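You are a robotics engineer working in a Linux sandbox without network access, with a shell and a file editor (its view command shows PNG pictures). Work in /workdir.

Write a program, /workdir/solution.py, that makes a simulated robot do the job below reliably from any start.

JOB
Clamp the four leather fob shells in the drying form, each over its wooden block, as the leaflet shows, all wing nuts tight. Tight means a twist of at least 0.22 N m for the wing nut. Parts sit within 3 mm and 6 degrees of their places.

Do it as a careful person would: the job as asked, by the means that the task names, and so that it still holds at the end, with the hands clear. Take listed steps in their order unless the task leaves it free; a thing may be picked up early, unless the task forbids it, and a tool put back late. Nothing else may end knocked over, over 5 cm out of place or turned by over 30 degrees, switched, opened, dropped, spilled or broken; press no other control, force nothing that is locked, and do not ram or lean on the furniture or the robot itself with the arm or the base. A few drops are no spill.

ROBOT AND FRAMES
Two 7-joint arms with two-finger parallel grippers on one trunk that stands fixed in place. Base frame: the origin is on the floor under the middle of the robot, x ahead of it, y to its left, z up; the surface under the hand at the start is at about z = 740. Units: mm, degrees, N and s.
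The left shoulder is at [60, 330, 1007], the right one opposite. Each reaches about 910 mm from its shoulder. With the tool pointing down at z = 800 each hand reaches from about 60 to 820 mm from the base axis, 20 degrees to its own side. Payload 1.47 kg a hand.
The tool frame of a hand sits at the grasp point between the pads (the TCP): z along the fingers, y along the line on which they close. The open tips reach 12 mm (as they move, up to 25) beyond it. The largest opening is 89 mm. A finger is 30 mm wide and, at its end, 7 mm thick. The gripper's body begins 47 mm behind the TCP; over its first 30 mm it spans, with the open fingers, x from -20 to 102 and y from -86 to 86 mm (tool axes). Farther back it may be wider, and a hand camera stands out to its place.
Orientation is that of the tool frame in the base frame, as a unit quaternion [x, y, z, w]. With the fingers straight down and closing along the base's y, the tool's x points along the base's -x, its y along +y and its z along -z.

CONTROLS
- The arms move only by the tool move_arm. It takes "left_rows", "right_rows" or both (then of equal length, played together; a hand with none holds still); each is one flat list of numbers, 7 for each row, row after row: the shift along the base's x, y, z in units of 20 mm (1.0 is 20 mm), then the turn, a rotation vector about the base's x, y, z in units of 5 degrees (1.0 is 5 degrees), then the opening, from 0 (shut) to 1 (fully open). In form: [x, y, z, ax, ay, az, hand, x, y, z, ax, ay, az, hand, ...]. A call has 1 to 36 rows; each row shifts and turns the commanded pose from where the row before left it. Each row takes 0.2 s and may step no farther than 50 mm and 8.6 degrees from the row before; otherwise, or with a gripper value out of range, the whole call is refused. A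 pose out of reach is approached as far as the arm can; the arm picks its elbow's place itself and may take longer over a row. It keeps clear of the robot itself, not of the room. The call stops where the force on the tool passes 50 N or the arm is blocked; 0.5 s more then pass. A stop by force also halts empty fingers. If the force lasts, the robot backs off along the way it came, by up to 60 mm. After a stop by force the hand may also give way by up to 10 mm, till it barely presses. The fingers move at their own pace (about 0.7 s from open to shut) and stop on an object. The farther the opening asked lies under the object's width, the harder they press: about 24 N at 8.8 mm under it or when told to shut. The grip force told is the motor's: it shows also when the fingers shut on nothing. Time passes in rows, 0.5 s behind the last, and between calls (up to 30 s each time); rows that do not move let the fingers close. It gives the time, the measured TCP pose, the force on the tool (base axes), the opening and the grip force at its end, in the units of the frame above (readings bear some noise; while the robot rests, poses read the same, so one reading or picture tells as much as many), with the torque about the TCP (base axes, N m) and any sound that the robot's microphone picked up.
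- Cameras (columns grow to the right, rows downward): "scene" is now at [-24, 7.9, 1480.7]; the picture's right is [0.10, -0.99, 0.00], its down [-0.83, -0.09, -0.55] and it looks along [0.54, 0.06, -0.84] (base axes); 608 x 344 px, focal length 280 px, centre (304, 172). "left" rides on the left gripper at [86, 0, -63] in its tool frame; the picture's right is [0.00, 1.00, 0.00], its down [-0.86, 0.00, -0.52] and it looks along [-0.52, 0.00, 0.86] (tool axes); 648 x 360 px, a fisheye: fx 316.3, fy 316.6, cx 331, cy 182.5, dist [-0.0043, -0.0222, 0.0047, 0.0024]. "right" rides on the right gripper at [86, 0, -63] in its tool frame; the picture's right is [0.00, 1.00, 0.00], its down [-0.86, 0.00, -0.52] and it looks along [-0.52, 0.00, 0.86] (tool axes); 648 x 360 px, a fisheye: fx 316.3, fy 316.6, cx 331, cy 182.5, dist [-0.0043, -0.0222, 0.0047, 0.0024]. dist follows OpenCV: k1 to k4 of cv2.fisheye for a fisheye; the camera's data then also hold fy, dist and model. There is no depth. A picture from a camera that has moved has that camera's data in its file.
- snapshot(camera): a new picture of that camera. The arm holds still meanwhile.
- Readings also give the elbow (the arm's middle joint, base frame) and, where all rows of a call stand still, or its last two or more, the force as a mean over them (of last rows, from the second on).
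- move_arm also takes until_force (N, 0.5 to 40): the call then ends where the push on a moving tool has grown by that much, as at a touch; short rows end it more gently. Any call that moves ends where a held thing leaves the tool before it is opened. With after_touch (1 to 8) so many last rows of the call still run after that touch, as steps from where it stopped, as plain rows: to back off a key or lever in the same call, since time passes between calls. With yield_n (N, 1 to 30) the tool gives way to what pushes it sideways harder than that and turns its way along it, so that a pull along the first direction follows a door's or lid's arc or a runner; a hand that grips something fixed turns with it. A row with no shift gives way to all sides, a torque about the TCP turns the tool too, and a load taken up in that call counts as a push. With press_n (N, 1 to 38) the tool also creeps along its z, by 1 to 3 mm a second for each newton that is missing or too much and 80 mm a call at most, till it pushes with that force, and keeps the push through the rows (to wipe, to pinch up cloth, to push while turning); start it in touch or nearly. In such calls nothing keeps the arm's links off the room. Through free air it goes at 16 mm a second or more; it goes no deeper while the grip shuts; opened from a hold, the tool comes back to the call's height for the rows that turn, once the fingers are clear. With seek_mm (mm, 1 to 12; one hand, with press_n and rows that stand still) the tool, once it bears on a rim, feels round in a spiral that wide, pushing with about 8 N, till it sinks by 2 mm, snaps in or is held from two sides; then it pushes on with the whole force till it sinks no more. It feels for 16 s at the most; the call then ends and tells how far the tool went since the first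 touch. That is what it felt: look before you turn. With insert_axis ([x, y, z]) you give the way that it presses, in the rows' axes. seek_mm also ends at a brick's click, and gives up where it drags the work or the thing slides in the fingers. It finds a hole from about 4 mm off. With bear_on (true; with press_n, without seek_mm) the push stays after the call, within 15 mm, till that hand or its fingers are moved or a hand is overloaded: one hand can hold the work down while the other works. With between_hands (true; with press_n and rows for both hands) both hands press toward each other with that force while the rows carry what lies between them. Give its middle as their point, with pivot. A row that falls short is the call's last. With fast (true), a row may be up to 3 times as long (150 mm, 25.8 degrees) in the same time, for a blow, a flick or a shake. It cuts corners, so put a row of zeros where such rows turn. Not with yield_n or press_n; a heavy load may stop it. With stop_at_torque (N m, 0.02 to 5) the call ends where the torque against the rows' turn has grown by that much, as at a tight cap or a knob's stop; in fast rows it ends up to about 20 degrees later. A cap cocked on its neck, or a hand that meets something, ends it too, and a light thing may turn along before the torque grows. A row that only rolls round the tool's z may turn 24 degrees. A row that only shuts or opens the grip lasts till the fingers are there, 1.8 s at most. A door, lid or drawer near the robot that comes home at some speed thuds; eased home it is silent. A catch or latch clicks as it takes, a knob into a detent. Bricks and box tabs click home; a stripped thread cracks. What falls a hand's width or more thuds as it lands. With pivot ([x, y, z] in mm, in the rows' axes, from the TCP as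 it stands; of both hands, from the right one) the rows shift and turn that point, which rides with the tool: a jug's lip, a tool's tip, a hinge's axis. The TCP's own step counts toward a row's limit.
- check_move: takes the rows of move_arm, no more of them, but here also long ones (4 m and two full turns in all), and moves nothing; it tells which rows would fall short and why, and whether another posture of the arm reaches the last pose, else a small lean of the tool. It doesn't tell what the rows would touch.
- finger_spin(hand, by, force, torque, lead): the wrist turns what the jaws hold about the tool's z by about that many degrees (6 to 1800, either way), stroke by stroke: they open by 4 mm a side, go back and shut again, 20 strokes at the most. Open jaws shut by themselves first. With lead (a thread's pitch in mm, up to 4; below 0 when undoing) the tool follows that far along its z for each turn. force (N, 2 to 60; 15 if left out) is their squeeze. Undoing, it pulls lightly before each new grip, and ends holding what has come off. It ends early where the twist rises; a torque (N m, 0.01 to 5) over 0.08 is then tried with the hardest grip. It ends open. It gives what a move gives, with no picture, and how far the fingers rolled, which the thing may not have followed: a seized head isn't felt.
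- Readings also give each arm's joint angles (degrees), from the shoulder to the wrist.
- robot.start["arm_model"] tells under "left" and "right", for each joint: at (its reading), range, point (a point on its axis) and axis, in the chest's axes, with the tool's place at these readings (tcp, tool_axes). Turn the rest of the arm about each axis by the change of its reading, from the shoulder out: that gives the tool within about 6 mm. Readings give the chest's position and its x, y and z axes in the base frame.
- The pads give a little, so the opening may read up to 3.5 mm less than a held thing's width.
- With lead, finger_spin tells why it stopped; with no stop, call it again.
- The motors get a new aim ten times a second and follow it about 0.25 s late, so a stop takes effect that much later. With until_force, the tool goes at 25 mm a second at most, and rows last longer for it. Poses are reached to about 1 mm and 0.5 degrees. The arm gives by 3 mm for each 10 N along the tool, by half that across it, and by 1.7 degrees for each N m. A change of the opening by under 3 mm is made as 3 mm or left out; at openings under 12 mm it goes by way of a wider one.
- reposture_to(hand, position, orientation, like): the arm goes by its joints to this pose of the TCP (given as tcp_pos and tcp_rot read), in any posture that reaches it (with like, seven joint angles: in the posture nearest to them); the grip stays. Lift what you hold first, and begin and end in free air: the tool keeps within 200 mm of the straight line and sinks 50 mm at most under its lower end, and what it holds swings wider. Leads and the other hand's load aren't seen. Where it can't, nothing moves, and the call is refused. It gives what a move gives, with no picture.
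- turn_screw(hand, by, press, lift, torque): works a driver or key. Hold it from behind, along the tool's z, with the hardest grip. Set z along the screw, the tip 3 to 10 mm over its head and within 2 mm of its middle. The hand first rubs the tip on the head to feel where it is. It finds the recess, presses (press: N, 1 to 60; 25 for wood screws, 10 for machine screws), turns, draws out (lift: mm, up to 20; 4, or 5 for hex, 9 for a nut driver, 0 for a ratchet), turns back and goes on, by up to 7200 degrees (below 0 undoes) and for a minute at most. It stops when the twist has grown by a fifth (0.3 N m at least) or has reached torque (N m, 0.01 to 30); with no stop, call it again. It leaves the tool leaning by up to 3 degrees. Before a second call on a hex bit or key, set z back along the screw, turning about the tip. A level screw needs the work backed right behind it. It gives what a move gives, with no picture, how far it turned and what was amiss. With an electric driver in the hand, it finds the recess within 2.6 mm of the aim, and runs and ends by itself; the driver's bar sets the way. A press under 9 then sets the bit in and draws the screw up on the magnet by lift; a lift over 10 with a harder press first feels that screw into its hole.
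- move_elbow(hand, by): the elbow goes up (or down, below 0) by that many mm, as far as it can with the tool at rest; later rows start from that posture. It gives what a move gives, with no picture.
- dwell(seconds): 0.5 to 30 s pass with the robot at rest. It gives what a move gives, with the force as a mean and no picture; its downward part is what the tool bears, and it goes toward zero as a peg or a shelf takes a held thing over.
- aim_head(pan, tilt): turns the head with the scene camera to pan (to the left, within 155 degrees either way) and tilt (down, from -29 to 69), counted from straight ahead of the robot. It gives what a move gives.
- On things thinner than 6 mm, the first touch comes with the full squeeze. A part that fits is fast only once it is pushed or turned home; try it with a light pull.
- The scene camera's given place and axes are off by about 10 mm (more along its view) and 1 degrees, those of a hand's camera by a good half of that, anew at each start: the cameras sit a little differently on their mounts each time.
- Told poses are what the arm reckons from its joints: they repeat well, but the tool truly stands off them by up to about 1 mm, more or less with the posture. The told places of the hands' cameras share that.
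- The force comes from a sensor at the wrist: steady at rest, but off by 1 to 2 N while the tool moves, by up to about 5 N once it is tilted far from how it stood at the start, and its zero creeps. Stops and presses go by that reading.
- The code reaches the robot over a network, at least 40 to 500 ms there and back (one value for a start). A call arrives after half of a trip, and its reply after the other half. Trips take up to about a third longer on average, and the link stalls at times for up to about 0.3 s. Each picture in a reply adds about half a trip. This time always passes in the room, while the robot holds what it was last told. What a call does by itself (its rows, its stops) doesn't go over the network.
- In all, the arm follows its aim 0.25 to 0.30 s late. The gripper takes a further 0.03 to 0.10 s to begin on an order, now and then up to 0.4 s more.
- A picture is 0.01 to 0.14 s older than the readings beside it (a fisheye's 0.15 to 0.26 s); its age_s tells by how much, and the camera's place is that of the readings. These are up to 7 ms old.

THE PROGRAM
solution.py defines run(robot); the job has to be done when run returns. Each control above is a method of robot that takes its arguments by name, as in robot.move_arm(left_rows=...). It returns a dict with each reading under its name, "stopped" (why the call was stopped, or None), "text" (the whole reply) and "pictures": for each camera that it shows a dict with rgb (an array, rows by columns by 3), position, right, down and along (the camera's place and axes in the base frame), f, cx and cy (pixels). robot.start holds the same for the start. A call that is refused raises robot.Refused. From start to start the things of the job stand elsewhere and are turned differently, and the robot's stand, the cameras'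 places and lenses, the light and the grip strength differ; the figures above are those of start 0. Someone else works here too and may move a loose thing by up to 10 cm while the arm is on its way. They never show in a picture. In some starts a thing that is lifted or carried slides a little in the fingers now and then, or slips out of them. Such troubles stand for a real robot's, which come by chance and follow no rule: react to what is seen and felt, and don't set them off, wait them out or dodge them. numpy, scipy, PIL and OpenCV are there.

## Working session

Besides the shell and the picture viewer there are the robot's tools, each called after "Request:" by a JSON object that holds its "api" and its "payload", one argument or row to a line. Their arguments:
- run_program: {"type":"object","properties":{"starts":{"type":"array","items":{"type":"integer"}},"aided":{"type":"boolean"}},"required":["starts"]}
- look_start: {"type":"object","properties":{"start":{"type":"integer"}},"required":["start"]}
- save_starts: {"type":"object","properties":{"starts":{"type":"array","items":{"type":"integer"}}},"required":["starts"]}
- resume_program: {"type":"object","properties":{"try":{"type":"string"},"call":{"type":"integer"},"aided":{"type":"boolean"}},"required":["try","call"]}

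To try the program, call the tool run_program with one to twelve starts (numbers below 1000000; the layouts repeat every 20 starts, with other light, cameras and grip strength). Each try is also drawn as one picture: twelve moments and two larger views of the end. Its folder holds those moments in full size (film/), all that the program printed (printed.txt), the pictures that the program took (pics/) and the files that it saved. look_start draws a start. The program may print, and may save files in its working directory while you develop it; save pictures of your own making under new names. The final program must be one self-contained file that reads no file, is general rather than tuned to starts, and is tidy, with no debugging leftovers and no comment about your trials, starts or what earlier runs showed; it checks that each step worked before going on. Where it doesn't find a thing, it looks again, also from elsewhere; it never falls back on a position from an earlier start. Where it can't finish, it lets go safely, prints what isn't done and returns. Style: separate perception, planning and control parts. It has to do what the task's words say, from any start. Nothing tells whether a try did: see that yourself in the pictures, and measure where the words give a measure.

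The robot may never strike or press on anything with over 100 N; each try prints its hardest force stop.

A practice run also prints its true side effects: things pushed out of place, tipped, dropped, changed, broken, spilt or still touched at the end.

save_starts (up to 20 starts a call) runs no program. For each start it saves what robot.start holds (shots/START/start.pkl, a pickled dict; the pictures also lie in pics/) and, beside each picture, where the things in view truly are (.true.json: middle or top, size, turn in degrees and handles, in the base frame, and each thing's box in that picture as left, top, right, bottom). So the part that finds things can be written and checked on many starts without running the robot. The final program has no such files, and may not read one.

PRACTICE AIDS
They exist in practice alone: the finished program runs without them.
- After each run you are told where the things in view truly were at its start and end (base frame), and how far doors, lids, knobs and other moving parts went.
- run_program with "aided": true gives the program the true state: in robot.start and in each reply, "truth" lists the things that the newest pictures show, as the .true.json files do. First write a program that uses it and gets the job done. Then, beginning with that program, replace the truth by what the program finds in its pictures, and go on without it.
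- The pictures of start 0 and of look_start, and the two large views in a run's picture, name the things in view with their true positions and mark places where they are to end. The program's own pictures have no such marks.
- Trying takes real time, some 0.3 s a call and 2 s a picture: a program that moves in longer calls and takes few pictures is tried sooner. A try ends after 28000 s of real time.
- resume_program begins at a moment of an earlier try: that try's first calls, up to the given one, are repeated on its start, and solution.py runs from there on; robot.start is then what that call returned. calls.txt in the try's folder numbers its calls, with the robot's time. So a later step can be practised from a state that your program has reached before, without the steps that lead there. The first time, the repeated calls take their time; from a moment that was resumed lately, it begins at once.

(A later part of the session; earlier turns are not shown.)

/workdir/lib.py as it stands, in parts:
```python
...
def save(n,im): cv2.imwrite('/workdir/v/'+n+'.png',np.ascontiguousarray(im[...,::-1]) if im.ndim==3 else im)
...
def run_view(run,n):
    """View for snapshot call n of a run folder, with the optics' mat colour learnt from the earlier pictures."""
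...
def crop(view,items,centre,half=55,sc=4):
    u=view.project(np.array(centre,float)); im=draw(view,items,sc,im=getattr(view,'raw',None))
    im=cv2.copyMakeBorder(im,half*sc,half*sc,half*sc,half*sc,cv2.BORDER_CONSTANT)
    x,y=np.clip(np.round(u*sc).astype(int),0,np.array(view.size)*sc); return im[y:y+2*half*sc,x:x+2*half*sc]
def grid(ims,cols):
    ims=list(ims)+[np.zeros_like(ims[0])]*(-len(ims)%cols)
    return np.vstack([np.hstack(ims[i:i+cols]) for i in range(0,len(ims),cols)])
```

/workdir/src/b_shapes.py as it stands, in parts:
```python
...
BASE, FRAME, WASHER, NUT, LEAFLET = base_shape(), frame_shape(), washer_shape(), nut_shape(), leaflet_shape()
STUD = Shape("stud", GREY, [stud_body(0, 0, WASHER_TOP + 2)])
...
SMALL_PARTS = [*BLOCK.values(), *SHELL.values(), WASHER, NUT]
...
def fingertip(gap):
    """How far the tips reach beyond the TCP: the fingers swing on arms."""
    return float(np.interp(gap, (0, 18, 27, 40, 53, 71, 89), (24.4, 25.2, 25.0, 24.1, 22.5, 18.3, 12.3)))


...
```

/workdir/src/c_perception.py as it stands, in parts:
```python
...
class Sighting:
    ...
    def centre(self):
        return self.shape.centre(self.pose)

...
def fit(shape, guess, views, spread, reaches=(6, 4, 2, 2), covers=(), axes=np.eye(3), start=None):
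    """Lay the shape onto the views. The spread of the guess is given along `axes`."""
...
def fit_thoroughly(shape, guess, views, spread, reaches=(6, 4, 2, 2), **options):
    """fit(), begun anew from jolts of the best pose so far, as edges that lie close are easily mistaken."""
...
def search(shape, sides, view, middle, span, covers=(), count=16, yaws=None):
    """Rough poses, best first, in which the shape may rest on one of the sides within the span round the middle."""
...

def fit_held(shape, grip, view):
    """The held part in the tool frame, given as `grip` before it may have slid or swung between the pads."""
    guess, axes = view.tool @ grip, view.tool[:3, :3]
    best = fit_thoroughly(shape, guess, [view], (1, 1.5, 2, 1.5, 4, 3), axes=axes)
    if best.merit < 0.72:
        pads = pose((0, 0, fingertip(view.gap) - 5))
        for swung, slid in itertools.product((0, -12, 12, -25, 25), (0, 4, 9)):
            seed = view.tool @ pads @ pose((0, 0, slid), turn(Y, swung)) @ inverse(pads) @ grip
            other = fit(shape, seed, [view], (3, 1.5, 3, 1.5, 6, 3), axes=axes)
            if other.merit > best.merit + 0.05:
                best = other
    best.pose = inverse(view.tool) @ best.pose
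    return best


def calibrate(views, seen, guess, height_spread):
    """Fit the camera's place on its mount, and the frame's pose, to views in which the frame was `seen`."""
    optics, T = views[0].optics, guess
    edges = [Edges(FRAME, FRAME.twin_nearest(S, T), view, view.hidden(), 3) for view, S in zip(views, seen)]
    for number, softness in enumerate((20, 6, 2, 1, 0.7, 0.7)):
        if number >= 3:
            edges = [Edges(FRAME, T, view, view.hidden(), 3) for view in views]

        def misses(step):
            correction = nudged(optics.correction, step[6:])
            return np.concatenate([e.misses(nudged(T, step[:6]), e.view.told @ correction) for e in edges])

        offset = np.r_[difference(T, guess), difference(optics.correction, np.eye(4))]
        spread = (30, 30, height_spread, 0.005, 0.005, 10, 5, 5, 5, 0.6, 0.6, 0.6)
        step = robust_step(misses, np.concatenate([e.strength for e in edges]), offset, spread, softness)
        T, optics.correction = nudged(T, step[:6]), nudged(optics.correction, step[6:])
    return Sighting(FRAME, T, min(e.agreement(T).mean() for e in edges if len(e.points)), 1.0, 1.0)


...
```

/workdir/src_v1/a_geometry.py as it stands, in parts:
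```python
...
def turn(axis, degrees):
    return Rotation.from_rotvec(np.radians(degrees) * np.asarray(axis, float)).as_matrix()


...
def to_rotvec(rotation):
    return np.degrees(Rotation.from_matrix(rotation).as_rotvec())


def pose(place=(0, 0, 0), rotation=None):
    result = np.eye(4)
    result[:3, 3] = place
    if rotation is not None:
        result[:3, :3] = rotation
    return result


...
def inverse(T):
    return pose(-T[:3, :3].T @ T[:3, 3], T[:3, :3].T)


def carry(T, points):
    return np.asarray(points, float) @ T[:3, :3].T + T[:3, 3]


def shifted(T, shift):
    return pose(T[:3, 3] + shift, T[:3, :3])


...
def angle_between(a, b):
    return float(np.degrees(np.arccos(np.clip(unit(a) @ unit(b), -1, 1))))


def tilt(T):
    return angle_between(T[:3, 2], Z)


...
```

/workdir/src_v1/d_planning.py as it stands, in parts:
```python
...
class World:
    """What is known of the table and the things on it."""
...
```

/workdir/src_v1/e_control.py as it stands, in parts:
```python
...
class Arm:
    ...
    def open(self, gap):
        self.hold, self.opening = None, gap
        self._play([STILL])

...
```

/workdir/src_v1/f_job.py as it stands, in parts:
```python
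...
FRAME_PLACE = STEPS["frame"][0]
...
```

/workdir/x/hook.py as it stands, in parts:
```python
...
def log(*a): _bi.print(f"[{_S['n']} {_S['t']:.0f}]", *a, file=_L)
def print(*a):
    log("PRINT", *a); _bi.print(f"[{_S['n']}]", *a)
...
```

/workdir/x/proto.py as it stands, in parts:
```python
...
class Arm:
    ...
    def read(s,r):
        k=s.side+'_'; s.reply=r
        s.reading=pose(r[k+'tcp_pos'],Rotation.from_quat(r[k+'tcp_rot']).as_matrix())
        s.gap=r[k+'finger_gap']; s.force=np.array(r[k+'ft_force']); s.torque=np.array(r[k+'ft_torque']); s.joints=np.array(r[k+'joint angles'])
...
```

```bash
cd /workdir; awk -F'[][ ]' '$2>=236 && $2<=266' runs/012_start27/log.txt | cut -c1-215; echo ...;  awk -F'[][ ]' '$2>=296 && $2<=316' runs/012_start27/log.txt | cut -c1-215
```

```text
[236 441]    . snapshot right
[236 441] held [-0.5 -0.1  0.5  1.1 -1.3  0.7] q0.95 d0.86 v0.77 [623.5 -66.8 806. ]  TRUE brass washer [625.0, -65.0, 806.0] yaw 96.0 tilt 4
[236 441] form True [-0.  -0.2  0.2  0.1] [589.7  44.2 755.3] yaw -95.8 tilt 0.0 q0.89 v0.30
[236 441] stud [ 0.5 -1.8 -0. ] q0.80 v0.78
[237 443]    . move_arm r 4  [624.9 -65.2 813.4] tw -89.2 ln 8.6 gap 24.0 F [-0.1, -0.2, -0.2] T [0.03, 0.0, 0.01] q7 106.1 
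[238 444]    . move_arm r 2  [626.4 -65.4 813.8] tw -89.0 ln 8.6 gap 24.0 F [-0.2, -0.5, -0.1] T [0.08, -0.02, 0.02] q7 106.0 
[239 445]    . move_arm r 2  [624.9 -64.4 813.2] tw -89.8 ln 8.7 gap 24.0 F [0.1, -0.5, -0.3] T [0.08, 0.02, 0.0] q7 106.9 
[240 447]    . move_arm r 8 {'until_force': 2.5} [625.3 -64.3 809.2] tw -89.6 ln 8.7 gap 23.6 F [-0.2, -0.2, 0.4] T [0.04, -0.02, 0.02] q7 107.0 stopped in row 4 (right hand): the force on the tool changed by as muc
[241 454]    . move_arm r 2 {'press_n': 6, 'seek_mm': 3} [624.  -62.2 796.3] tw -90.0 ln 8.2 gap 23.1 F [-0.1, 0.2, 0.2] T [0.11, 0.02, 0.01] q7 107.4 stopped in row 2 (right hand): it sank and bears again, or is he
[242 454]    . snapshot right
[242 454] held [ -3.2  -0.1   2.3  -0.3 -19.3  -0.6] q0.97 d0.58 v0.74 [621.5 -64.9 771.3]  TRUE brass washer [624.0, -65.0, 775.0] yaw 97.0 tilt 14
[242 454] lower False [-2.9  5.4  1.1 17.6  8.3 -1. ]
[243 456]    . move_arm r 3  [624.3 -62.2 822.4] tw -90.0 ln 8.2 gap 23.1 F [-0.1, -0.6, -0.1] T [0.08, -0.01, 0.01] q7 106.4 
[244 458]    . move_arm r 8  [617.8 -59.3 830.4] tw -60.4 ln 27.3 gap 23.1 F [-0.1, -0.5, 0.4] T [0.09, 0.02, 0.07] q7 98.5 
[245 458]    . snapshot right
[245 458] held [ 0.3  0.1 -0.  -0.  -0.2  0. ] q0.97 d0.00 v0.74 [623.7 -67.1 807.1]  TRUE brass washer [626.0, -65.0, 811.0] yaw 129.0 tilt 7
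[245 458] form True [-0.2 -0.   0.5  0. ] [589.5  44.1 755.8] yaw -95.8 tilt 0.0 q0.97 v0.29
[245 458] stud [0. 0. 0.] q0.00 v0.00
[246 460]    . move_arm r 4  [617.2 -60.4 814.7] tw -60.4 ln 27.5 gap 23.1 F [0.0, -0.4, -0.2] T [0.06, 0.0, 0.07] q7 100.0 
[247 461]    . move_arm r 2  [618.3 -60.4 815.5] tw -60.3 ln 27.5 gap 23.1 F [-0.2, -0.8, 0.1] T [0.12, -0.01, 0.09] q7 99.8 
[248 462]    . move_arm r 2  [617.  -59.4 815.3] tw -60.5 ln 27.2 gap 23.1 F [0.1, -0.6, -0.3] T [0.08, 0.01, 0.07] q7 99.9 
[249 464]    . move_arm r 8 {'until_force': 2.5} [616.9 -59.4 806.4] tw -60.5 ln 27.1 gap 23.1 F [-0.3, -0.5, 0.2] T [0.06, 0.0, 0.07] q7 100.6 stopped in row 5 (right hand): the force on the tool changed by as much
[250 465]    . move_arm r 2 {'press_n': 6} [616.7 -59.  806.2] tw -60.5 ln 27.4 gap 23.1 F [-3.1, -1.4, 5.9] T [0.03, 0.01, 0.06] q7 100.9 
[251 465]    . snapshot right
[251 465] held [-0.2  0.1  0.1 -0.  -0.9  0.3] q0.97 d0.32 v0.76 [622.8 -66.8 782.8]  TRUE brass washer [625.0, -65.0, 787.0] yaw 129.0 tilt 7
[251 465] lower False [-0.6  1.1 12.   0.9  0.5 -0.3]
[252 467]    . move_arm r 3  [617.  -59.6 828. ] tw -60.3 ln 27.2 gap 23.1 F [0.0, -0.7, 0.2] T [0.11, 0.03, 0.08] q7 98.7 
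[252 467] miss [-0.3  0.6  4.4 -0.1 -0.2 -0.1]
[253 468]    . move_arm r 2  [617.1 -59.7 830.6] tw -60.4 ln 28.5 gap 23.1 F [-0.1, -0.4, 0.0] T [0.05, 0.01, 0.07] q7 99.3 
[254 468]    . snapshot right
[254 468] held [ 0.1 -0.1 -0.1 -0.1  0.9 -0. ] q0.98 d0.00 v0.74 [623.4 -68.1 807.4]  TRUE brass washer [625.0, -66.0, 812.0] yaw 129.0 tilt 8
[254 468] form True [ 0.1 -0.1 -0.1  0. ] [589.6  44.  755.8] yaw -95.8 tilt 0.0 q0.98 v0.27
[254 468] stud [0. 0. 0.] q0.00 v0.00
[255 470]    . move_arm r 4  [617.7 -60.5 815.5] tw -59.9 ln 27.5 gap 23.1 F [0.1, -0.3, -0.1] T [0.04, 0.01, 0.06] q7 99.5 
[256 472]    . move_arm r 8 {'until_force': 2.5} [617.4 -59.8 806.4] tw -59.8 ln 27.4 gap 23.1 F [-0.3, -0.4, 0.3] T [0.1, -0.02, 0.1] q7 100.3 stopped in row 5 (right hand): the force on the tool changed by as much
[257 473]    . move_arm r 2 {'press_n': 6} [617.8 -59.7 806.4] tw -60.0 ln 27.5 gap 23.1 F [-2.4, -1.8, 6.6] T [0.03, 0.05, 0.07] q7 100.5 
[258 473]    . snapshot right
[258 473] held [-0.1  0.  -0.  -0.2 -1.  -0.3] q0.97 d0.33 v0.74 [624.1 -67.6 783.2]  TRUE brass washer [626.0, -66.0, 788.0] yaw 129.0 tilt 7
[258 473] lower False [ 0.6  0.4 12.5  0.4  0.6  0.2]
[259 475]    . move_arm r 3  [617.3 -60.3 827.4] tw -59.9 ln 27.5 gap 23.1 F [0.4, -0.5, -0.1] T [0.07, 0.06, 0.05] q7 98.4 
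[259 475] miss [ 0.5  0.6  5.2  0.1 -0.2  0. ]
[259 475] SETBACK in insert the washer does not go into its place
[259 475] PRINT Trying again, as the washer does not go into its place.
[259 475] == recover washer [108.  45.] real 1144
[260 477]    . move_arm r 3  [617.  -60.4 852.5] tw -59.9 ln 27.5 gap 23.1 F [0.0, -0.6, -0.4] T [0.06, 0.0, 0.07] q7 96.2 
[260 477] == put_down washer [108.  45.] real 1148
[261 480]    . move_arm r 9  [436.5 120.5 785.3] tw -60.3 ln 10.4 gap 23.1 F [0.1, -0.3, 0.0] T [0.06, 0.02, 0.03] q7 89.8 
[261 480] miss [-0.3 -0.3 -0.9  0.1 -0.3 -0. ]
[262 483]    . move_arm r 6 {'until_force': 3} [436.2 120.3 767.3] tw -60.3 ln 10.4 gap 23.1 F [0.1, -0.4, 0.3] T [0.06, 0.02, 0.04] q7 91.0 stopped in row 6 (right hand): the force on the tool changed by as much as
[263 484]    . move_arm r 1  [436.2 120.3 767.2] tw -60.4 ln 10.4 gap 34.3 F [-0.1, -0.3, 0.1] T [0.05, -0.01, 0.04] q7 91.0 
[264 486]    . move_arm r 5  [436.3 119.8 812.2] tw -60.2 ln 10.4 gap 34.3 F [-0.1, -0.6, 0.1] T [0.09, -0.01, 0.04] q7 87.7 
[264 486] == examine washer [108.  45.] real 1166
[264 486] grasp right [437.9 118.1 763.5] tw -62 ln 0 w 24.1/40 cost 0.5 det 0
[265 487]    . move_arm r 3  [414.4  47.4 807.5] tw -58.9 ln 0.5 gap 88.7 F [0.0, -0.4, 0.1] T [0.06, 0.0, 0.01] q7 76.3 
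[266 487]    . snapshot right
...
[296 534]    . move_arm l 4 {'until_force': 5} [ 510.9 -189.7  778. ] tw -17.4 ln 1.0 gap 40.0 F [-0.1, 0.3, 0.0] T [-0.05, -0.01, 0.01] q7 -10.9 
[297 535]    . move_arm l 1  [ 510.7 -190.1  778.1] tw -17.3 ln 1.0 gap 23.6 F [0.0, 0.3, 0.0] T [-0.05, -0.01, 0.01] q7 -10.9 
[298 537]    . move_arm l 3  [ 510.8 -189.6  802.5] tw -17.3 ln 1.0 gap 23.6 F [-0.1, 0.4, -0.6] T [-0.06, -0.02, 0.02] q7 -11.1 
[298 537] == insert washer [-108.  -45.] real 1320
[299 540]    . move_arm l 11  [556.3 155.9 828.5] tw -16.3 ln 0.4 gap 23.6 F [-0.2, 0.2, -0.3] T [-0.04, -0.04, 0.01] q7 -13.4 
[300 540]    . snapshot left
[300 540] held [-0.3  0.4 -0.3 -0.  -0.8 -0. ] q0.98 d0.89 v0.76 [555.2 155.4 807.3]  TRUE brass washer [557.0, 156.0, 806.0] yaw 121.0 tilt 1
[300 540] form True [-1.6  1.3  0.5  0.3] [588.   45.3 755.9] yaw -95.5 tilt 0.0 q0.91 v0.49
[300 540] stud [ 1.4 -1.  -0. ] q0.70 v1.00
[301 542]    . move_arm l 4  [556.2 156.2 813.4] tw -16.3 ln 0.7 gap 23.6 F [0.0, 0.2, -0.2] T [-0.04, -0.01, 0.01] q7 -13.4 
[302 543]    . move_arm l 2  [555.1 157.4 813.4] tw -16.4 ln 1.0 gap 23.6 F [-0.2, 0.3, -0.4] T [-0.05, -0.04, 0.02] q7 -14.0 
[303 544]    . move_arm l 2  [556.3 156.5 813.5] tw -16.4 ln 0.7 gap 23.6 F [-0.1, 0.3, -0.3] T [-0.05, -0.01, 0.02] q7 -13.4 
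[304 546]    . move_arm l 8 {'until_force': 2.5} [555.7 156.2 808.8] tw -16.3 ln 0.7 gap 23.6 F [0.1, 0.4, -0.2] T [-0.06, 0.01, 0.01] q7 -13.2 stopped in row 3 (left hand): the force on the tool changed by as much 
[305 555]    . move_arm l 2 {'press_n': 6, 'seek_mm': 3} [555.6 156.5 804.7] tw -16.3 ln 0.4 gap 23.1 F [-0.2, 0.5, 0.9] T [-0.05, 0.02, 0.01] q7 -13.3 stopped in row 2 (left hand): it sank and bears again, or is he
[306 555]    . snapshot left
[306 555] held [ -2.   -0.1  -1.2  -0.4 -23.7  -0.1] q0.91 d0.55 v0.72 [554.1 156.7 784.4]  TRUE brass washer [556.0, 157.0, 784.0] yaw 125.0 tilt 35
[306 555] lower False [-1.6  1.  13.6 13.7 20.   0.1]
[307 557]    . move_arm l 3  [555.4 156.6 830.5] tw -16.3 ln 0.4 gap 23.1 F [0.0, 0.3, -0.2] T [-0.04, 0.0, 0.01] q7 -13.7 
[308 560]    . move_arm l 10  [555.3 164.4 826.3] tw -77.1 ln 24.6 gap 23.1 F [0.0, 0.4, 0.0] T [-0.05, 0.0, 0.0] q7 -101.4 
[309 560]    . snapshot left
[309 560] held [ -2.   -0.    0.9   0.4 -36.9   1.1] q0.96 d0.20 v0.71 [553.9 157.7 805.3]  TRUE brass washer [555.0, 157.0, 807.0] yaw 68.0 tilt 11
[309 560] form True [ 0.2  0.5 -0.3  0. ] [588.2  45.9 755.6] yaw -95.5 tilt 0.0 q0.94 v0.50
[309 560] stud [0. 0. 0.] q0.00 v0.00
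[309 560] SETBACK in insert the washer cannot be fitted as it is held
[309 560] PRINT Trying again, as the washer cannot be fitted as it is held.
[309 560] == recover washer [-108.  -45.] real 1456
[310 562]    . move_arm l 3  [554.8 164.9 851.4] tw -77.1 ln 24.6 gap 23.1 F [0.0, 0.6, -0.2] T [-0.08, 0.0, 0.0] q7 -100.7 
[310 562] == put_down washer [-108.  -45.] real 1459
[311 566]    . move_arm l 11  [443.4 -86.4 782.1] tw -81.0 ln 26.3 gap 23.1 F [0.0, 0.5, 0.0] T [-0.06, 0.0, 0.02] q7 -96.9 
[312 568]    . move_arm l 6 {'until_force': 3} [444.2 -86.3 768.6] tw -81.1 ln 26.3 gap 23.1 F [0.0, 0.5, 0.3] T [-0.07, -0.02, 0.03] q7 -97.2 stopped in row 6 (left hand): the force on the tool changed by as much a
[313 569]    . move_arm l 1  [444.1 -86.3 768.5] tw -81.1 ln 26.3 gap 34.3 F [-0.2, 0.4, 0.1] T [-0.05, -0.03, 0.02] q7 -97.2 
[314 571]    . move_arm l 5  [443.9 -86.5 813.4] tw -81.0 ln 26.3 gap 34.3 F [-0.2, 0.6, -0.2] T [-0.08, -0.02, 0.03] q7 -96.1 
[314 571] == examine washer [-108.  -45.] real 1477
[314 571] grasp left [438.7 -91.9 763.5] tw -81 ln 0 w 24.1/40 cost 0.7 det 0
[315 573]    . move_arm l 5  [385.8 -38.1 806.8] tw -80.1 ln 0.3 gap 88.7 F [-0.1, 0.3, -0.3] T [-0.04, -0.01, 0.01] q7 -70.3 
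[316 573]    . snapshot left
```

```bash
cd /workdir; for s in 0 22 25 27; do echo == $s; grep -E "\] (stud|lower|home True washer)|seek_mm|== insert (washer|wing)" runs/012_start$s/log.txt | awk '/== insert/{p=1} p' | sed 's/TRUE.*//; s/   \. move_arm.*seek_mm.: 3}/ SEEK/; s/tw .*//' | cut -c1-100 | paste -sd' ' | sed 's/\[[0-9]* [0-9]*\] == insert/\n/g' | sed 's/\[\([0-9]*\) [0-9]*\] /#\1 /g; s/real [0-9]*//; s/  */ /g' | cut -c1-420; done
```

```text
== 0

 washer [108. 45.] #217 stud [ 0.4 -0.5 0. ] q0.70 v1.00 #221 SEEK [ 579.7 -153.7 793.8] #222 lower True [ 0.1 0.1 4.6 -8.6 5.3 0.2] #225 home True washer [ 1.6 0.6 -0.6 -0.2 0.3 0.5] m0.59 
 washer [-108. -45.] #241 stud [ 0.4 -1.1 -0. ] q0.72 v1.00 #245 lower True [ 0.6 1. 2.2 -0.2 -0.2 0.3] #248 home True washer [ 0.6 0.1 -0.5 -0.6 -0.2 0.7] m0.76 
 washer [108. -45.] #270 stud [ 0.3 -1.1 -0. ] q0.61 v1.00 #274 lower True [ 0.6 -0.2 1.5 0.4 0.4 -0.2] #277 home True washer [ 0.3 1.1 -0.8 0.1 -0.1 0.6] m0.74 
 washer [-108. 45.] #293 stud [ 0.3 -1. -0. ] q0.84 v1.00 #296 SEEK [595.8 61.3 793.6] #297 lower True [-1.3 -0.1 0.7 -1.1 -0.1 -0.4] #300 home True washer [-0.3 -0.2 -0.6 0.3 0.1 -0.1] m0.78 #302 home True washer [ 1.1 0.9 -0.4 -0.2 -0. 0.8] m0.60 #302 home True washer [ 0.6 1. -0.3 -0.1 0.1 -0.7] m0.78 #302 home True washer [ 0.8 1.2 -0.5 -0.1 0.2 -0.3] m0.66 #302 home True washer [ 0.1 -0.2 -0.1 0.3 0. 0.2] m0.68 
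 wing nut [108. 45.] #326 stud [ 0.3 -0.9 -0. ] q0.63 v1.00 #328 stud [ 0.4 -0.7 -0. ] q0.70 v1.00 #332 SEEK [ 577. -158.7 811.3] #333 lower True [-4.5 -1.7 0. 0.4 0.4 -1.6]
== 22

 washer [108. 45.] #221 stud [0.6 0.5 0. ] q0.75 v1.00 #227 lower True [ 0.6 -0.5 2.3 0.4 0.5 0.6] #230 home True washer [-1. 0.9 -0.4 -0.2 0.1 -0. ] m0.75 
 washer [-108. -45.] #240 stud [0.5 1.1 0. ] q0.67 v1.00 #244 lower True [ 0.6 0.3 1.3 0.4 -0.1 -0.1] #247 home True washer [-0.9 0.9 -0.5 0.2 -0.4 0.3] m0.58 
 washer [108. -45.] #257 stud [0.6 0.7 0. ] q0.73 v1.00 #260 lower True [ 0.2 -0.3 1. 0.4 0.3 0.1] #263 home True washer [-1.4 1. -0.1 -0.3 0.4 0.1] m0.75 
 washer [-108. 45.] #274 stud [ 0.6 1.1 -0. ] q0.67 v1.00 #278 lower True [ 0.7 0.4 2.1 -0.4 0.1 0. ] #281 home True washer [-0.7 0.6 -0.9 0. 0. 0.2] m0.61 #283 home True washer [ 0.1 0.8 -0.1 -0.1 -0.1 0.2] m0.61 #283 home True washer [-0.4 0.8 -0.3 -0.2 0.1 -0.7] m0.82 #283 home True washer [-0.5 0.8 -0.4 0. 0.1 0.1] m0.60 #283 home True washer [-0.8 1.1 0. -0.1 0.2 0.3] m0.84 
== 25

 washer [108. 45.] #223 stud [0.6 0.2 0. ] q0.70 v0.88 #228 lower True [ 0.3 0.4 2.6 -0.6 0.3 0.1] #231 home True washer [ 0.3 1.1 -0.6 0. -0.1 -0.7] m0.60 
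 washer [-108. -45.] #241 stud [-0.2 0.4 -0. ] q0.68 v0.88 #244 SEEK [618.9 95.6 794.1] #245 lower True [ 0.3 -1.1 0.2 -2.4 -1. 1. ] #248 home True washer [ 1.1 0.1 -0.7 -0.1 0.4 0.4] m0.67 
 washer [108. -45.] #258 stud [ 0.7 -0. 0. ] q0.75 v0.84 #264 lower True [-0.3 0.6 2. 0. 1. 0.1] #267 home True washer [ 0.3 1.2 -0.8 -0.1 0. -0.6] m0.61 
 washer [-108. 45.] #277 stud [0. 0. 0.] q0.00 v0.00 #283 lower False [ -0.9 -1.1 11.2 -10. 7.7 -1. ] #286 stud [0. 0. 0.] q0.00 v0.00 #290 lower False [-0.6 0.2 9.6 1. -2.4 -1.1] #293 stud [0. 0. 0.] q0.00 v0.00 #297 lower True [-0.5 0.2 6. 0.2 4.8 0.5] #300 home True washer [ 0.5 0. -0.7 -0.5 -0. 1. ] m0.73 #302 home True washer [ 0. 0.9 -0.5 0.1 0.4 -1.8] m0.60 #302 home True washer [ 0.5 -0.2 -0. 0. 0. 0.1] m0.92
== 27

 washer [108. 45.] #234 stud [-0.4 0.2 0. ] q0.72 v1.00 #236 stud [ 0.5 -1.8 -0. ] q0.80 v0.78 #241 SEEK [624. -62.2 796.3] #242 lower False [-2.9 5.4 1.1 17.6 8.3 -1. ] #245 stud [0. 0. 0.] q0.00 v0.00 #251 lower False [-0.6 1.1 12. 0.9 0.5 -0.3] #254 stud [0. 0. 0.] q0.00 v0.00 #258 lower False [ 0.6 0.4 12.5 0.4 0.6 0.2] 
 washer [108. 45.] #274 stud [ 0.5 -0.3 -0. ] q0.67 v0.83 #278 lower False [-0.3 0.8 6.4 0.9 1.4 -0.4] #281 stud [ 0. -0. -0.] q0.53 v1.00 #285 SEEK [624.9 -66.6 794. ] #286 lower True [ 0. 0.2 -0.3 0. -0.4 -0.1] #289 home True washer [-0.3 -0.1 -0.2 -0.6 -0.1 1.4] m0.76 
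 washer [-108. -45.] #300 stud [ 1.4 -1. -0. ] q0.70 v1.00 #305 SEEK [555.6 156.5 804.7] #306 lower False [-1.6 1. 13.6 13.7 20. 0.1] #309 stud [0. 0. 0.] q0.00 v0.00 
 washer [-108. -45.] #324 stud [-0.7 -0.2 -0. ] q0.61 v1.00 #329 SEEK [552.5 158.6 793.4] #330 lower True [-1.4 0.4 0.4 -1. -0. -0.2] #333 home True washer [-0.6 -0.7 -0.3 0. 0.1 1.1] m0.66 
 washer [108. -45.] #343 stud [ 0.9 -0.5 0. ] q0.80 v1.00 #349 lower True [ 0.4 -0.5 1.8 0.4 -0.8 -0.1] #352 home True washer [-0. 1.1 -0.2 0. 0.3 0.2] m0.74 
 washer [-108. 45.] #362 stud [-0. 0.4 0. ] q0.70 v1.00 #366 lower True [ 0.4 -0.5 3.1 -0.6 -0.4 0.1] #369 home True washer [-0.8 0.2 -0.5 -0. -0.3 0.2] m0.67 #371 home True washer [-0.3 0.4 0.2 0.2 -0.2 -0.2] m0.84 #371 home True washer [-0.2 -0.6 0.1 -0.1 -0. -0. ] m0.79 #371 home True washer [ 0.4 1.1 -0.4 -0.4 0. 0.6] m0.69 #371 home True washer [-0.2 0.4 -0. -0.2 -0.1 -0.1] m0.63 
```

```bash
cd /workdir; cat > t33.py <<'EOF'
from lib import *
import re
ims=[]
for s in (0,22,25,27):
    run=f'012_start{s}'; L=open(f'runs/{run}/log.txt').read().splitlines(); place=None; k=0
    for l in L:
        m=re.search(r'== insert (washer|wing nut) \[(.*?)\]',l)
        if m: place=[float(x) for x in m.group(2).split()]
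        m=re.match(r'\[(\d+) \d+\] stud \[(.*?)\] q(\S+) v(\S+)',l)
        if m and float(m.group(4))>.5 and place and k<4:
            v=run_view(run,int(m.group(1))); k+=1
            b=v.meta['base']; g=v.meta['hold'][1]; sh=WASHER if v.meta['hold'][0]=='washer' else NUT
            w=World(); w.base=b; w.table=b[2,3]-16; w.fitted={FRAME_PLACE:FRAME_PLACE.pose}
            f=fit(FRAME,b@FRAME_PLACE.pose,[v],(3,3,.3,.01,.01,1.5),covers=[(sh,v.tool@g)]); b=f.pose@inverse(FRAME_PLACE.pose)
            st=pose(carry(b,(*place,0))); d=np.array([float(x) for x in m.group(2).split()])
            ims.append(crop(v,[(STUD,shifted(st,d))],st[:3,3]+20*Z,32,5)); print(s,m.group(1),d,v.tool[:3,:3].T@d); place=None
save('a',grid(ims,4))
EOF
python3 t33.py
```

```text
0 217 [ 0.4 -0.5  0. ] [-0.19  0.61  0.  ]
0 241 [ 0.4 -1.1 -0. ] [ 0.95  0.68 -0.  ]
0 270 [ 0.3 -1.1 -0. ] [1.12 0.19 0.  ]
0 293 [ 0.3 -1.  -0. ] [ 1.03  0.16 -0.01]
22 221 [0.6 0.5 0. ] [-0.44 -0.65 -0.  ]
22 240 [0.5 1.1 0. ] [-0.6  -1.05  0.  ]
22 257 [0.6 0.7 0. ] [-0.63 -0.67  0.  ]
22 274 [ 0.6  1.1 -0. ] [ 1.13 -0.54  0.  ]
25 223 [0.6 0.2 0. ] [ 0.27  0.57 -0.  ]
25 241 [-0.2  0.4 -0. ] [ 0.45 -0.03  0.  ]
25 258 [ 0.7 -0.   0. ] [-0.27  0.65 -0.  ]
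27 234 [-0.4  0.2  0. ] [-0.35  0.28  0.  ]
27 274 [ 0.5 -0.3 -0. ] [ 0.58 -0.05  0.  ]
27 300 [ 1.4 -1.  -0. ] [ 1.72 -0.   -0.01]
27 324 [-0.7 -0.2 -0. ] [ 0.27  0.68 -0.  ]
```

View /workdir/v/a.png

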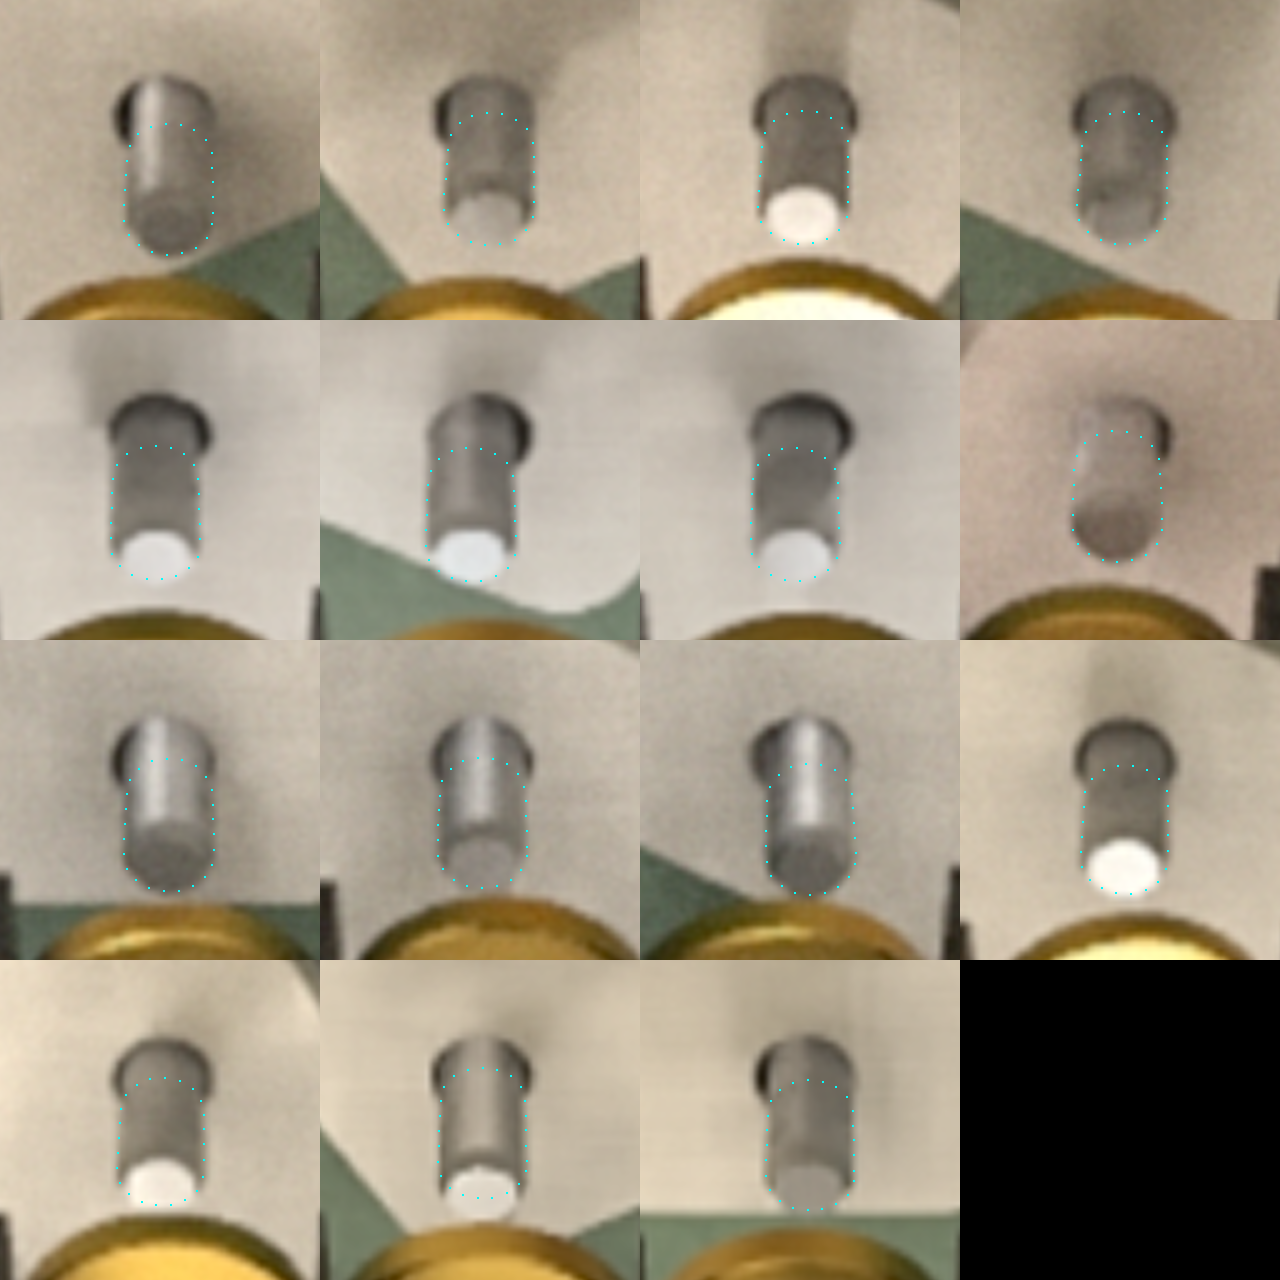

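```bash
cd /workdir; awk -F'[][ ]' '$2>=267 && $2<=298' runs/012_start25/log.txt | grep -E "grasp|held|lower" | cut -c1-180; cat > t34.py <<'EOF'
from lib import *
ims=[]
for s,n in ((27,236),(27,242),(27,245),(27,251),(27,306),(27,309),(25,277),(25,283)):
    v=run_view(f'012_start{s}',n); g=v.meta['hold'][1]; f=fit_held(WASHER,g,v); T=v.tool@f.pose
    print(s,n,f.pose[:3,3],to_rotvec(f.pose[:3,:3]@np.diag([1,-1,-1])),f.quality,f.detail,angle_between(v.eye-T[:3,3],T[:3,2]))
    ims.append(crop(v,[(WASHER,T)],T[:3,3],60,3))
save('a',grid(ims,4))
EOF
python3 t34.py
```

```text
[267 487] grasp right [ 484.  -290.3  775.5] tw 57 ln 27 w 24.2/40 cost 19.8 det 0
[271 492] grasp right [ 483.7 -291.5  781.1] tw 86 ln 25 w 24.1/40 cost 19.1 det 0
[277 506] held [-1.  -0.3  0.2  0.3  3.4  0.4] q0.93 d0.00 v0.79 [708.2  84.4 807.2]  TRUE brass washer [709.0, 85.0, 808.0] yaw 52.0 tilt 1
[283 513] held [ -2.7  -0.    2.1  -0.  -12.6   0.7] q0.95 d0.62 v0.80 [707.2  84.6 782.5]  TRUE brass washer [709.0, 86.0, 786.0] yaw 52.0 tilt 6
[283 513] lower False [ -0.9  -1.1  11.2 -10.    7.7  -1. ]
[286 517] held [ 0.7 -0.  -0.4 -0.1 -0.3  0.1] q0.99 d0.00 v0.80 [708.9  84.9 808.1]  TRUE brass washer [710.0, 84.0, 811.0] yaw -7.0 tilt 7
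[290 522] held [-0.1  0.1 -0.1  0.4  2.4  1.5] q0.97 d0.88 v0.80 [707.1  86.  780.6]  TRUE brass washer [709.0, 85.0, 784.0] yaw -7.0 tilt 5
[290 522] lower False [-0.6  0.2  9.6  1.  -2.4 -1.1]
[293 525] held [ 0.4 -0.1 -0.3 -0.1 -0.6 -0.2] q0.99 d0.00 v0.79 [708.3  85.3 806.8]  TRUE brass washer [710.0, 85.0, 810.0] yaw -6.0 tilt 4
[297 530] held [-0.4  0.  -0.  -0.1 -4.9 -0.9] q0.97 d0.47 v0.80 [707.2  86.  777.3]  TRUE brass washer [709.0, 85.0, 780.0] yaw -6.0 tilt 2
[297 530] lower True [-0.5  0.2  6.   0.2  4.8  0.5]
27 236 [-0.13  0.88 24.35] [  8.91  -3.21 -87.87] 0.9513504066308172 0.855044143092375 35.774688722485195
27 242 [-3.32  0.73 26.66] [ 23.4  -18.84 -86.16] 0.9680762195803755 0.5778330368912529 16.807598635868
27 245 [-3.04  0.86 26.63] [ 23.5  -19.01 -86.12] 0.9683755474091698 0.0 16.562340771186097
27 251 [-3.2   0.92 26.74] [ 24.19 -19.61 -85.67] 0.9694052250404774 0.32237363504880817 15.765674318642803
27 306 [-2.35  0.27 22.54] [ 18.88 -19.6  -88.65] 0.9088639734411282 0.5474000105474451 22.497310115632715
27 309 [-4.35  0.27 23.41] [ 47.92 -47.56 -79.79] 0.9632345112151901 0.1983981892693357 14.098722664095927
25 277 [-11.85  -0.24  25.89] [-16.66 -17.24  89.12] 0.9348362346762072 0.0 23.79219480301492
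25 283 [-12.62  -0.28  26.31] [-18.47 -18.55  88.18] 0.9574827607982113 0.42720881330345484 21.859460279650595
```

View /workdir/v/a.png

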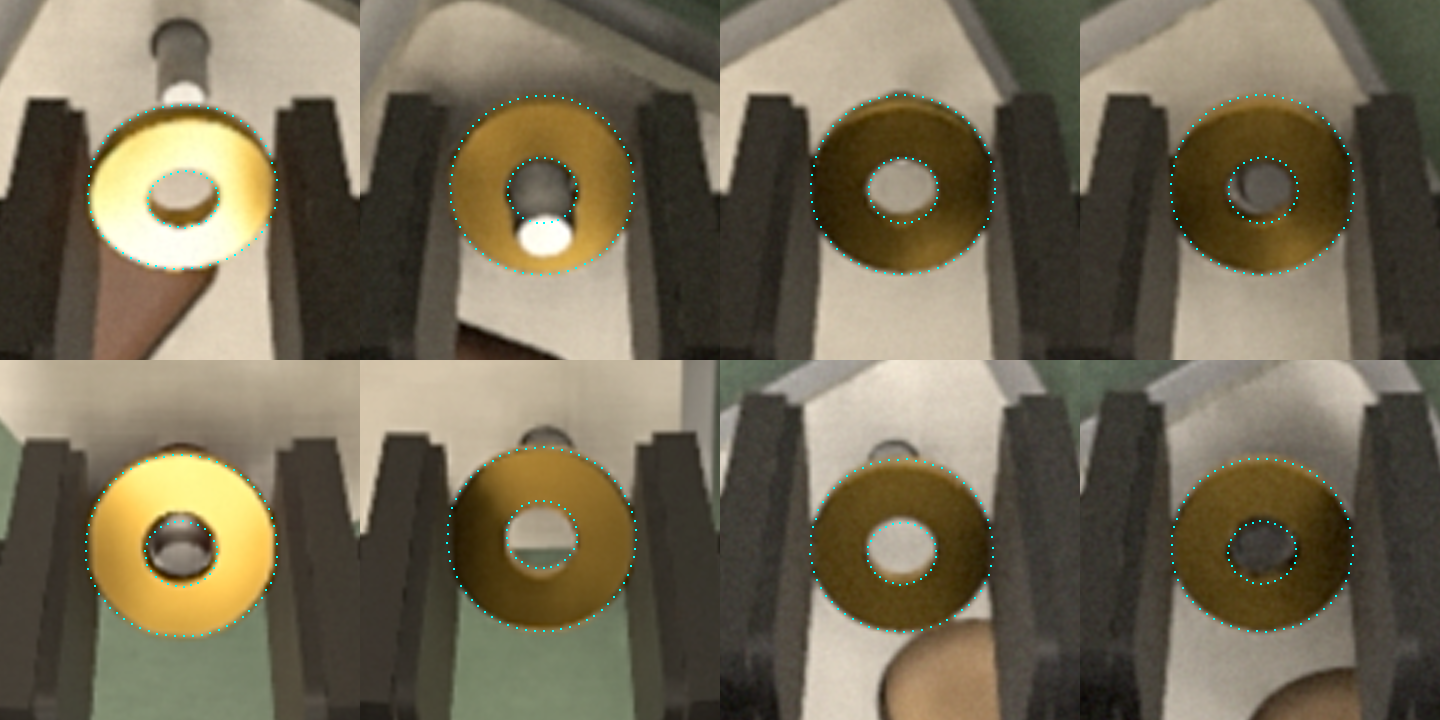

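```bash
cd /workdir; python3 - <<'EOF'
p='src/c_perception.py'; s=open(p).read()
old=s[s.index("def fit_held("):s.index("def calibrate(")]
new='''def fit_held(shape, grip, view):
    """The held part in the tool frame, given as `grip` before it may have slid or swung between the pads."""
    guess, axes, pads = view.tool @ grip, view.tool[:3, :3], pose((0, 0, fingertip(view.gap) - 5))
    if np.ptp(carry(grip, shape.points)[:, 1]) < view.gap + 5:
        view = copy.copy(view)
        view.gap = None  # The fingers cannot hide what lies wholly between them.
    best = fit_thoroughly(shape, guess, [view], (1, 1.5, 2, 1.5, 4, 3), axes=axes)
    if best.merit < 0.72:
        for swung, slid in itertools.product((0, -12, 12, -25, 25), (0, 4, 9)):
            seed = view.tool @ pads @ pose((0, 0, slid), turn(Y, swung)) @ inverse(pads) @ grip
            other = fit(shape, seed, [view], (3, 1.5, 3, 1.5, 6, 3), axes=axes)
            if other.merit > best.merit + 0.05:
                best = other
    best.pose = inverse(view.tool) @ best.pose
    return best


'''
s=s.replace(old,new)
open(p,'w').write(s)
EOF
cat > t35.py <<'EOF'
from lib import *
import re
for s in (0,22,25,27):
    run=f'012_start{s}'; L=open(f'runs/{run}/log.txt').read().splitlines()
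    for l in L:
        if '== insert' in l: name=l.split('insert ')[1].split(' [')[0]; first=True
        m=re.match(r'\[(\d+) \d+\] held .* v\S+ \[(.*?)\]  TRUE (.*?) \[(.*?)\] yaw \S+ tilt (\S+)',l)
        if m and name==sys.argv[1]:
            v=run_view(run,int(m.group(1))); sh=[x for x in SMALL_PARTS if x.name==name][0]
            if first: g=v.meta['hold'][1]
            f=fit_held(sh,g,v); g=f.pose; T=v.tool@g
            old=np.array([float(x) for x in m.group(2).split()]); tr=np.array([float(x) for x in m.group(4).split(',')])
            print('*' if first else ' ',s,m.group(1),'old',(old-tr).round(1),'new',(sh.centre(T)-tr).round(1),'tilt %.0f/%s q%.2f d%.2f'%(tilt(T),m.group(5),f.quality,f.detail)); first=False
EOF
python3 t35.py washer
```

```text
* 0 217 old [-1.   0.6 -0.7] new [-1.6 -0.3 -1.8] tilt 1/1 q0.88 d0.43
  0 222 old [-0.5  1.   1. ] new [-1.6 -0.4 -0.7] tilt 13/13 q0.82 d0.22
* 0 241 old [-1.9  0.4 -0.4] new [-2.5  0.9 -1.1] tilt 2/1 q0.90 d0.92
  0 245 old [-1.4  0.4 -0.4] new [-2.3  1.  -1.5] tilt 1/0 q0.82 d0.62
* 0 270 old [-1.7  1.3 -0.2] new [-2.   1.8 -0.8] tilt 3/2 q0.88 d0.94
  0 274 old [-1.7  1.2 -0.2] new [-2.1  2.1 -1.2] tilt 2/1 q0.72 d0.66
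* 0 293 old [-0.9 -0.3  0.9] new [-1.2  0.5  0.1] tilt 3/4 q0.80 d0.96
  0 297 old [-1.5  0.9 -0.1] new [-1.9  2.1 -1.5] tilt 1/0 q0.80 d0.64
* 22 221 old [-0.3 -0.4  0.4] new [-0.5  0.6 -0.6] tilt 2/2 q0.88 d0.92
  22 227 old [-0.1 -0.2  0.2] new [-0.3  1.3 -1.2] tilt 2/0 q0.84 d0.69
* 22 240 old [-0.6 -0.4 -0.1] new [-1.1  0.2 -0.7] tilt 3/2 q0.91 d0.95
  22 244 old [0.  0.2 0.2] new [-0.6  1.1 -0.8] tilt 2/0 q0.82 d0.68
* 22 257 old [ 0.2 -0.3  0.9] new [0.1 0.6 0.1] tilt 1/1 q0.80 d0.91
  22 260 old [ 0.  -0.1  0.9] new [-0.3  3.7 -2.4] tilt 5/1 q0.86 d0.67
* 22 274 old [-0.5 -0.6  1. ] new [-1.3 -1.2 -0.1] tilt 1/1 q0.91 d0.44
  22 278 old [-0.7  0.   0.4] new [-1.9 -0.9 -1.1] tilt 2/1 q0.80 d0.33
* 25 223 old [-0.7  0.3  0.5] new [-0.8 -0.6 -0.4] tilt 1/1 q0.87 d0.37
  25 228 old [-0.9 -0.5  0.4] new [-1.1 -1.7 -0.9] tilt 2/1 q0.83 d0.25
* 25 241 old [-0.7 -0.7  0. ] new [-0.4 -1.4 -0.9] tilt 0/1 q0.90 d0.42
  25 245 old [-0.9  0.5  0.7] new [-0.4 -0.7 -0.7] tilt 4/3 q0.83 d0.29
* 25 258 old [-0.6  0.7  0.9] new [-0.3 -0.2 -0.1] tilt 2/3 q0.90 d0.39
  25 264 old [-1.2  0.1  0.4] new [-0.7 -1.2 -1. ] tilt 2/1 q0.84 d0.29
* 25 277 old [-0.8 -0.6 -0.8] new [-0.9 -0.8 -1.7] tilt 2/1 q0.92 d0.00
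  25 283 old [-1.8 -1.4 -3.5] new [-1.6 -1.  -2.3] tilt 5/6 q0.95 d0.48
  25 286 old [-1.1  0.9 -2.9] new [-1.1  0.9 -2.3] tilt 5/7 q0.97 d0.00
  25 290 old [-1.9  1.  -3.4] new [-1.9  1.1 -3.1] tilt 4/5 q0.95 d0.87
  25 293 old [-1.7  0.3 -3.2] new [-1.7  0.3 -3.1] tilt 1/4 q0.98 d0.00
  25 297 old [-1.8  1.  -2.7] new [-1.8  1.  -2.4] tilt 4/2 q0.94 d0.45
* 27 234 old [-1.2 -1.9  0.1] new [-1.5 -1.1 -0.8] tilt 8/11 q0.83 d0.81
  27 236 old [-1.5 -1.8  0. ] new [-2.  -0.8 -1.6] tilt 4/4 q0.90 d0.86
  27 242 old [-2.5  0.1 -3.7] new [-2.5  0.  -3.7] tilt 20/14 q0.92 d0.58
  27 245 old [-2.3 -2.1 -3.9] new [-2.3 -2.1 -3.8] tilt 1/7 q0.92 d0.00
  27 251 old [-2.2 -1.8 -4.2] new [-2.2 -1.7 -4.2] tilt 1/7 q0.93 d0.33
  27 254 old [-1.6 -2.1 -4.6] new [-1.6 -2.1 -4.5] tilt 1/8 q0.95 d0.00
  27 258 old [-1.9 -1.6 -4.8] new [-1.9 -1.6 -4.7] tilt 1/7 q0.93 d0.34
* 27 274 old [-0.9 -3.2 -0.2] new [-1.7 -2.6 -1.3] tilt 1/1 q0.88 d0.55
  27 278 old [-0.5 -1.9 -0.1] new [-1.8 -0.8 -1.8] tilt 4/2 q0.84 d0.76
  27 281 old [-0.8 -2.2 -0.2] new [-2.2 -1.  -2.2] tilt 2/0 q0.93 d0.50
  27 286 old [-1.8 -1.9 -0.9] new [-3.5 -0.5 -3.1] tilt 3/0 q0.88 d0.61
* 27 300 old [-1.8 -0.6  1.3] new [-2.5 -0.1  0.5] tilt 2/1 q0.90 d0.88
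  27 306 old [-1.9 -0.3  0.4] new [-4.   1.2 -2.2] tilt 36/35 q0.93 d0.66
  27 309 old [-1.1  0.7 -1.7] new [-1.1  1.1 -2.4] tilt 35/11 q0.89 d0.18
* 27 324 old [-1.5 -0.4  0.5] new [-1.4  0.6 -0.5] tilt 1/1 q0.87 d0.48
  27 330 old [-1.4 -0.6  0.2] new [-1.3  1.1 -1.6] tilt 1/0 q0.85 d0.24
* 27 343 old [-1.9 -0.4  0.8] new [-1.6  0.2  0.2] tilt 2/3 q0.90 d0.64
  27 349 old [-2.  -0.4  0.6] new [-1.4  0.4 -0.4] tilt 2/1 q0.80 d0.46
* 27 362 old [-1.1 -1.4  0.8] new [-1.  -0.3 -0.3] tilt 1/1 q0.90 d0.43
  27 366 old [-1.3 -1.2  0.8] new [-1.2  0.6 -0.8] tilt 1/1 q0.83 d0.22
```

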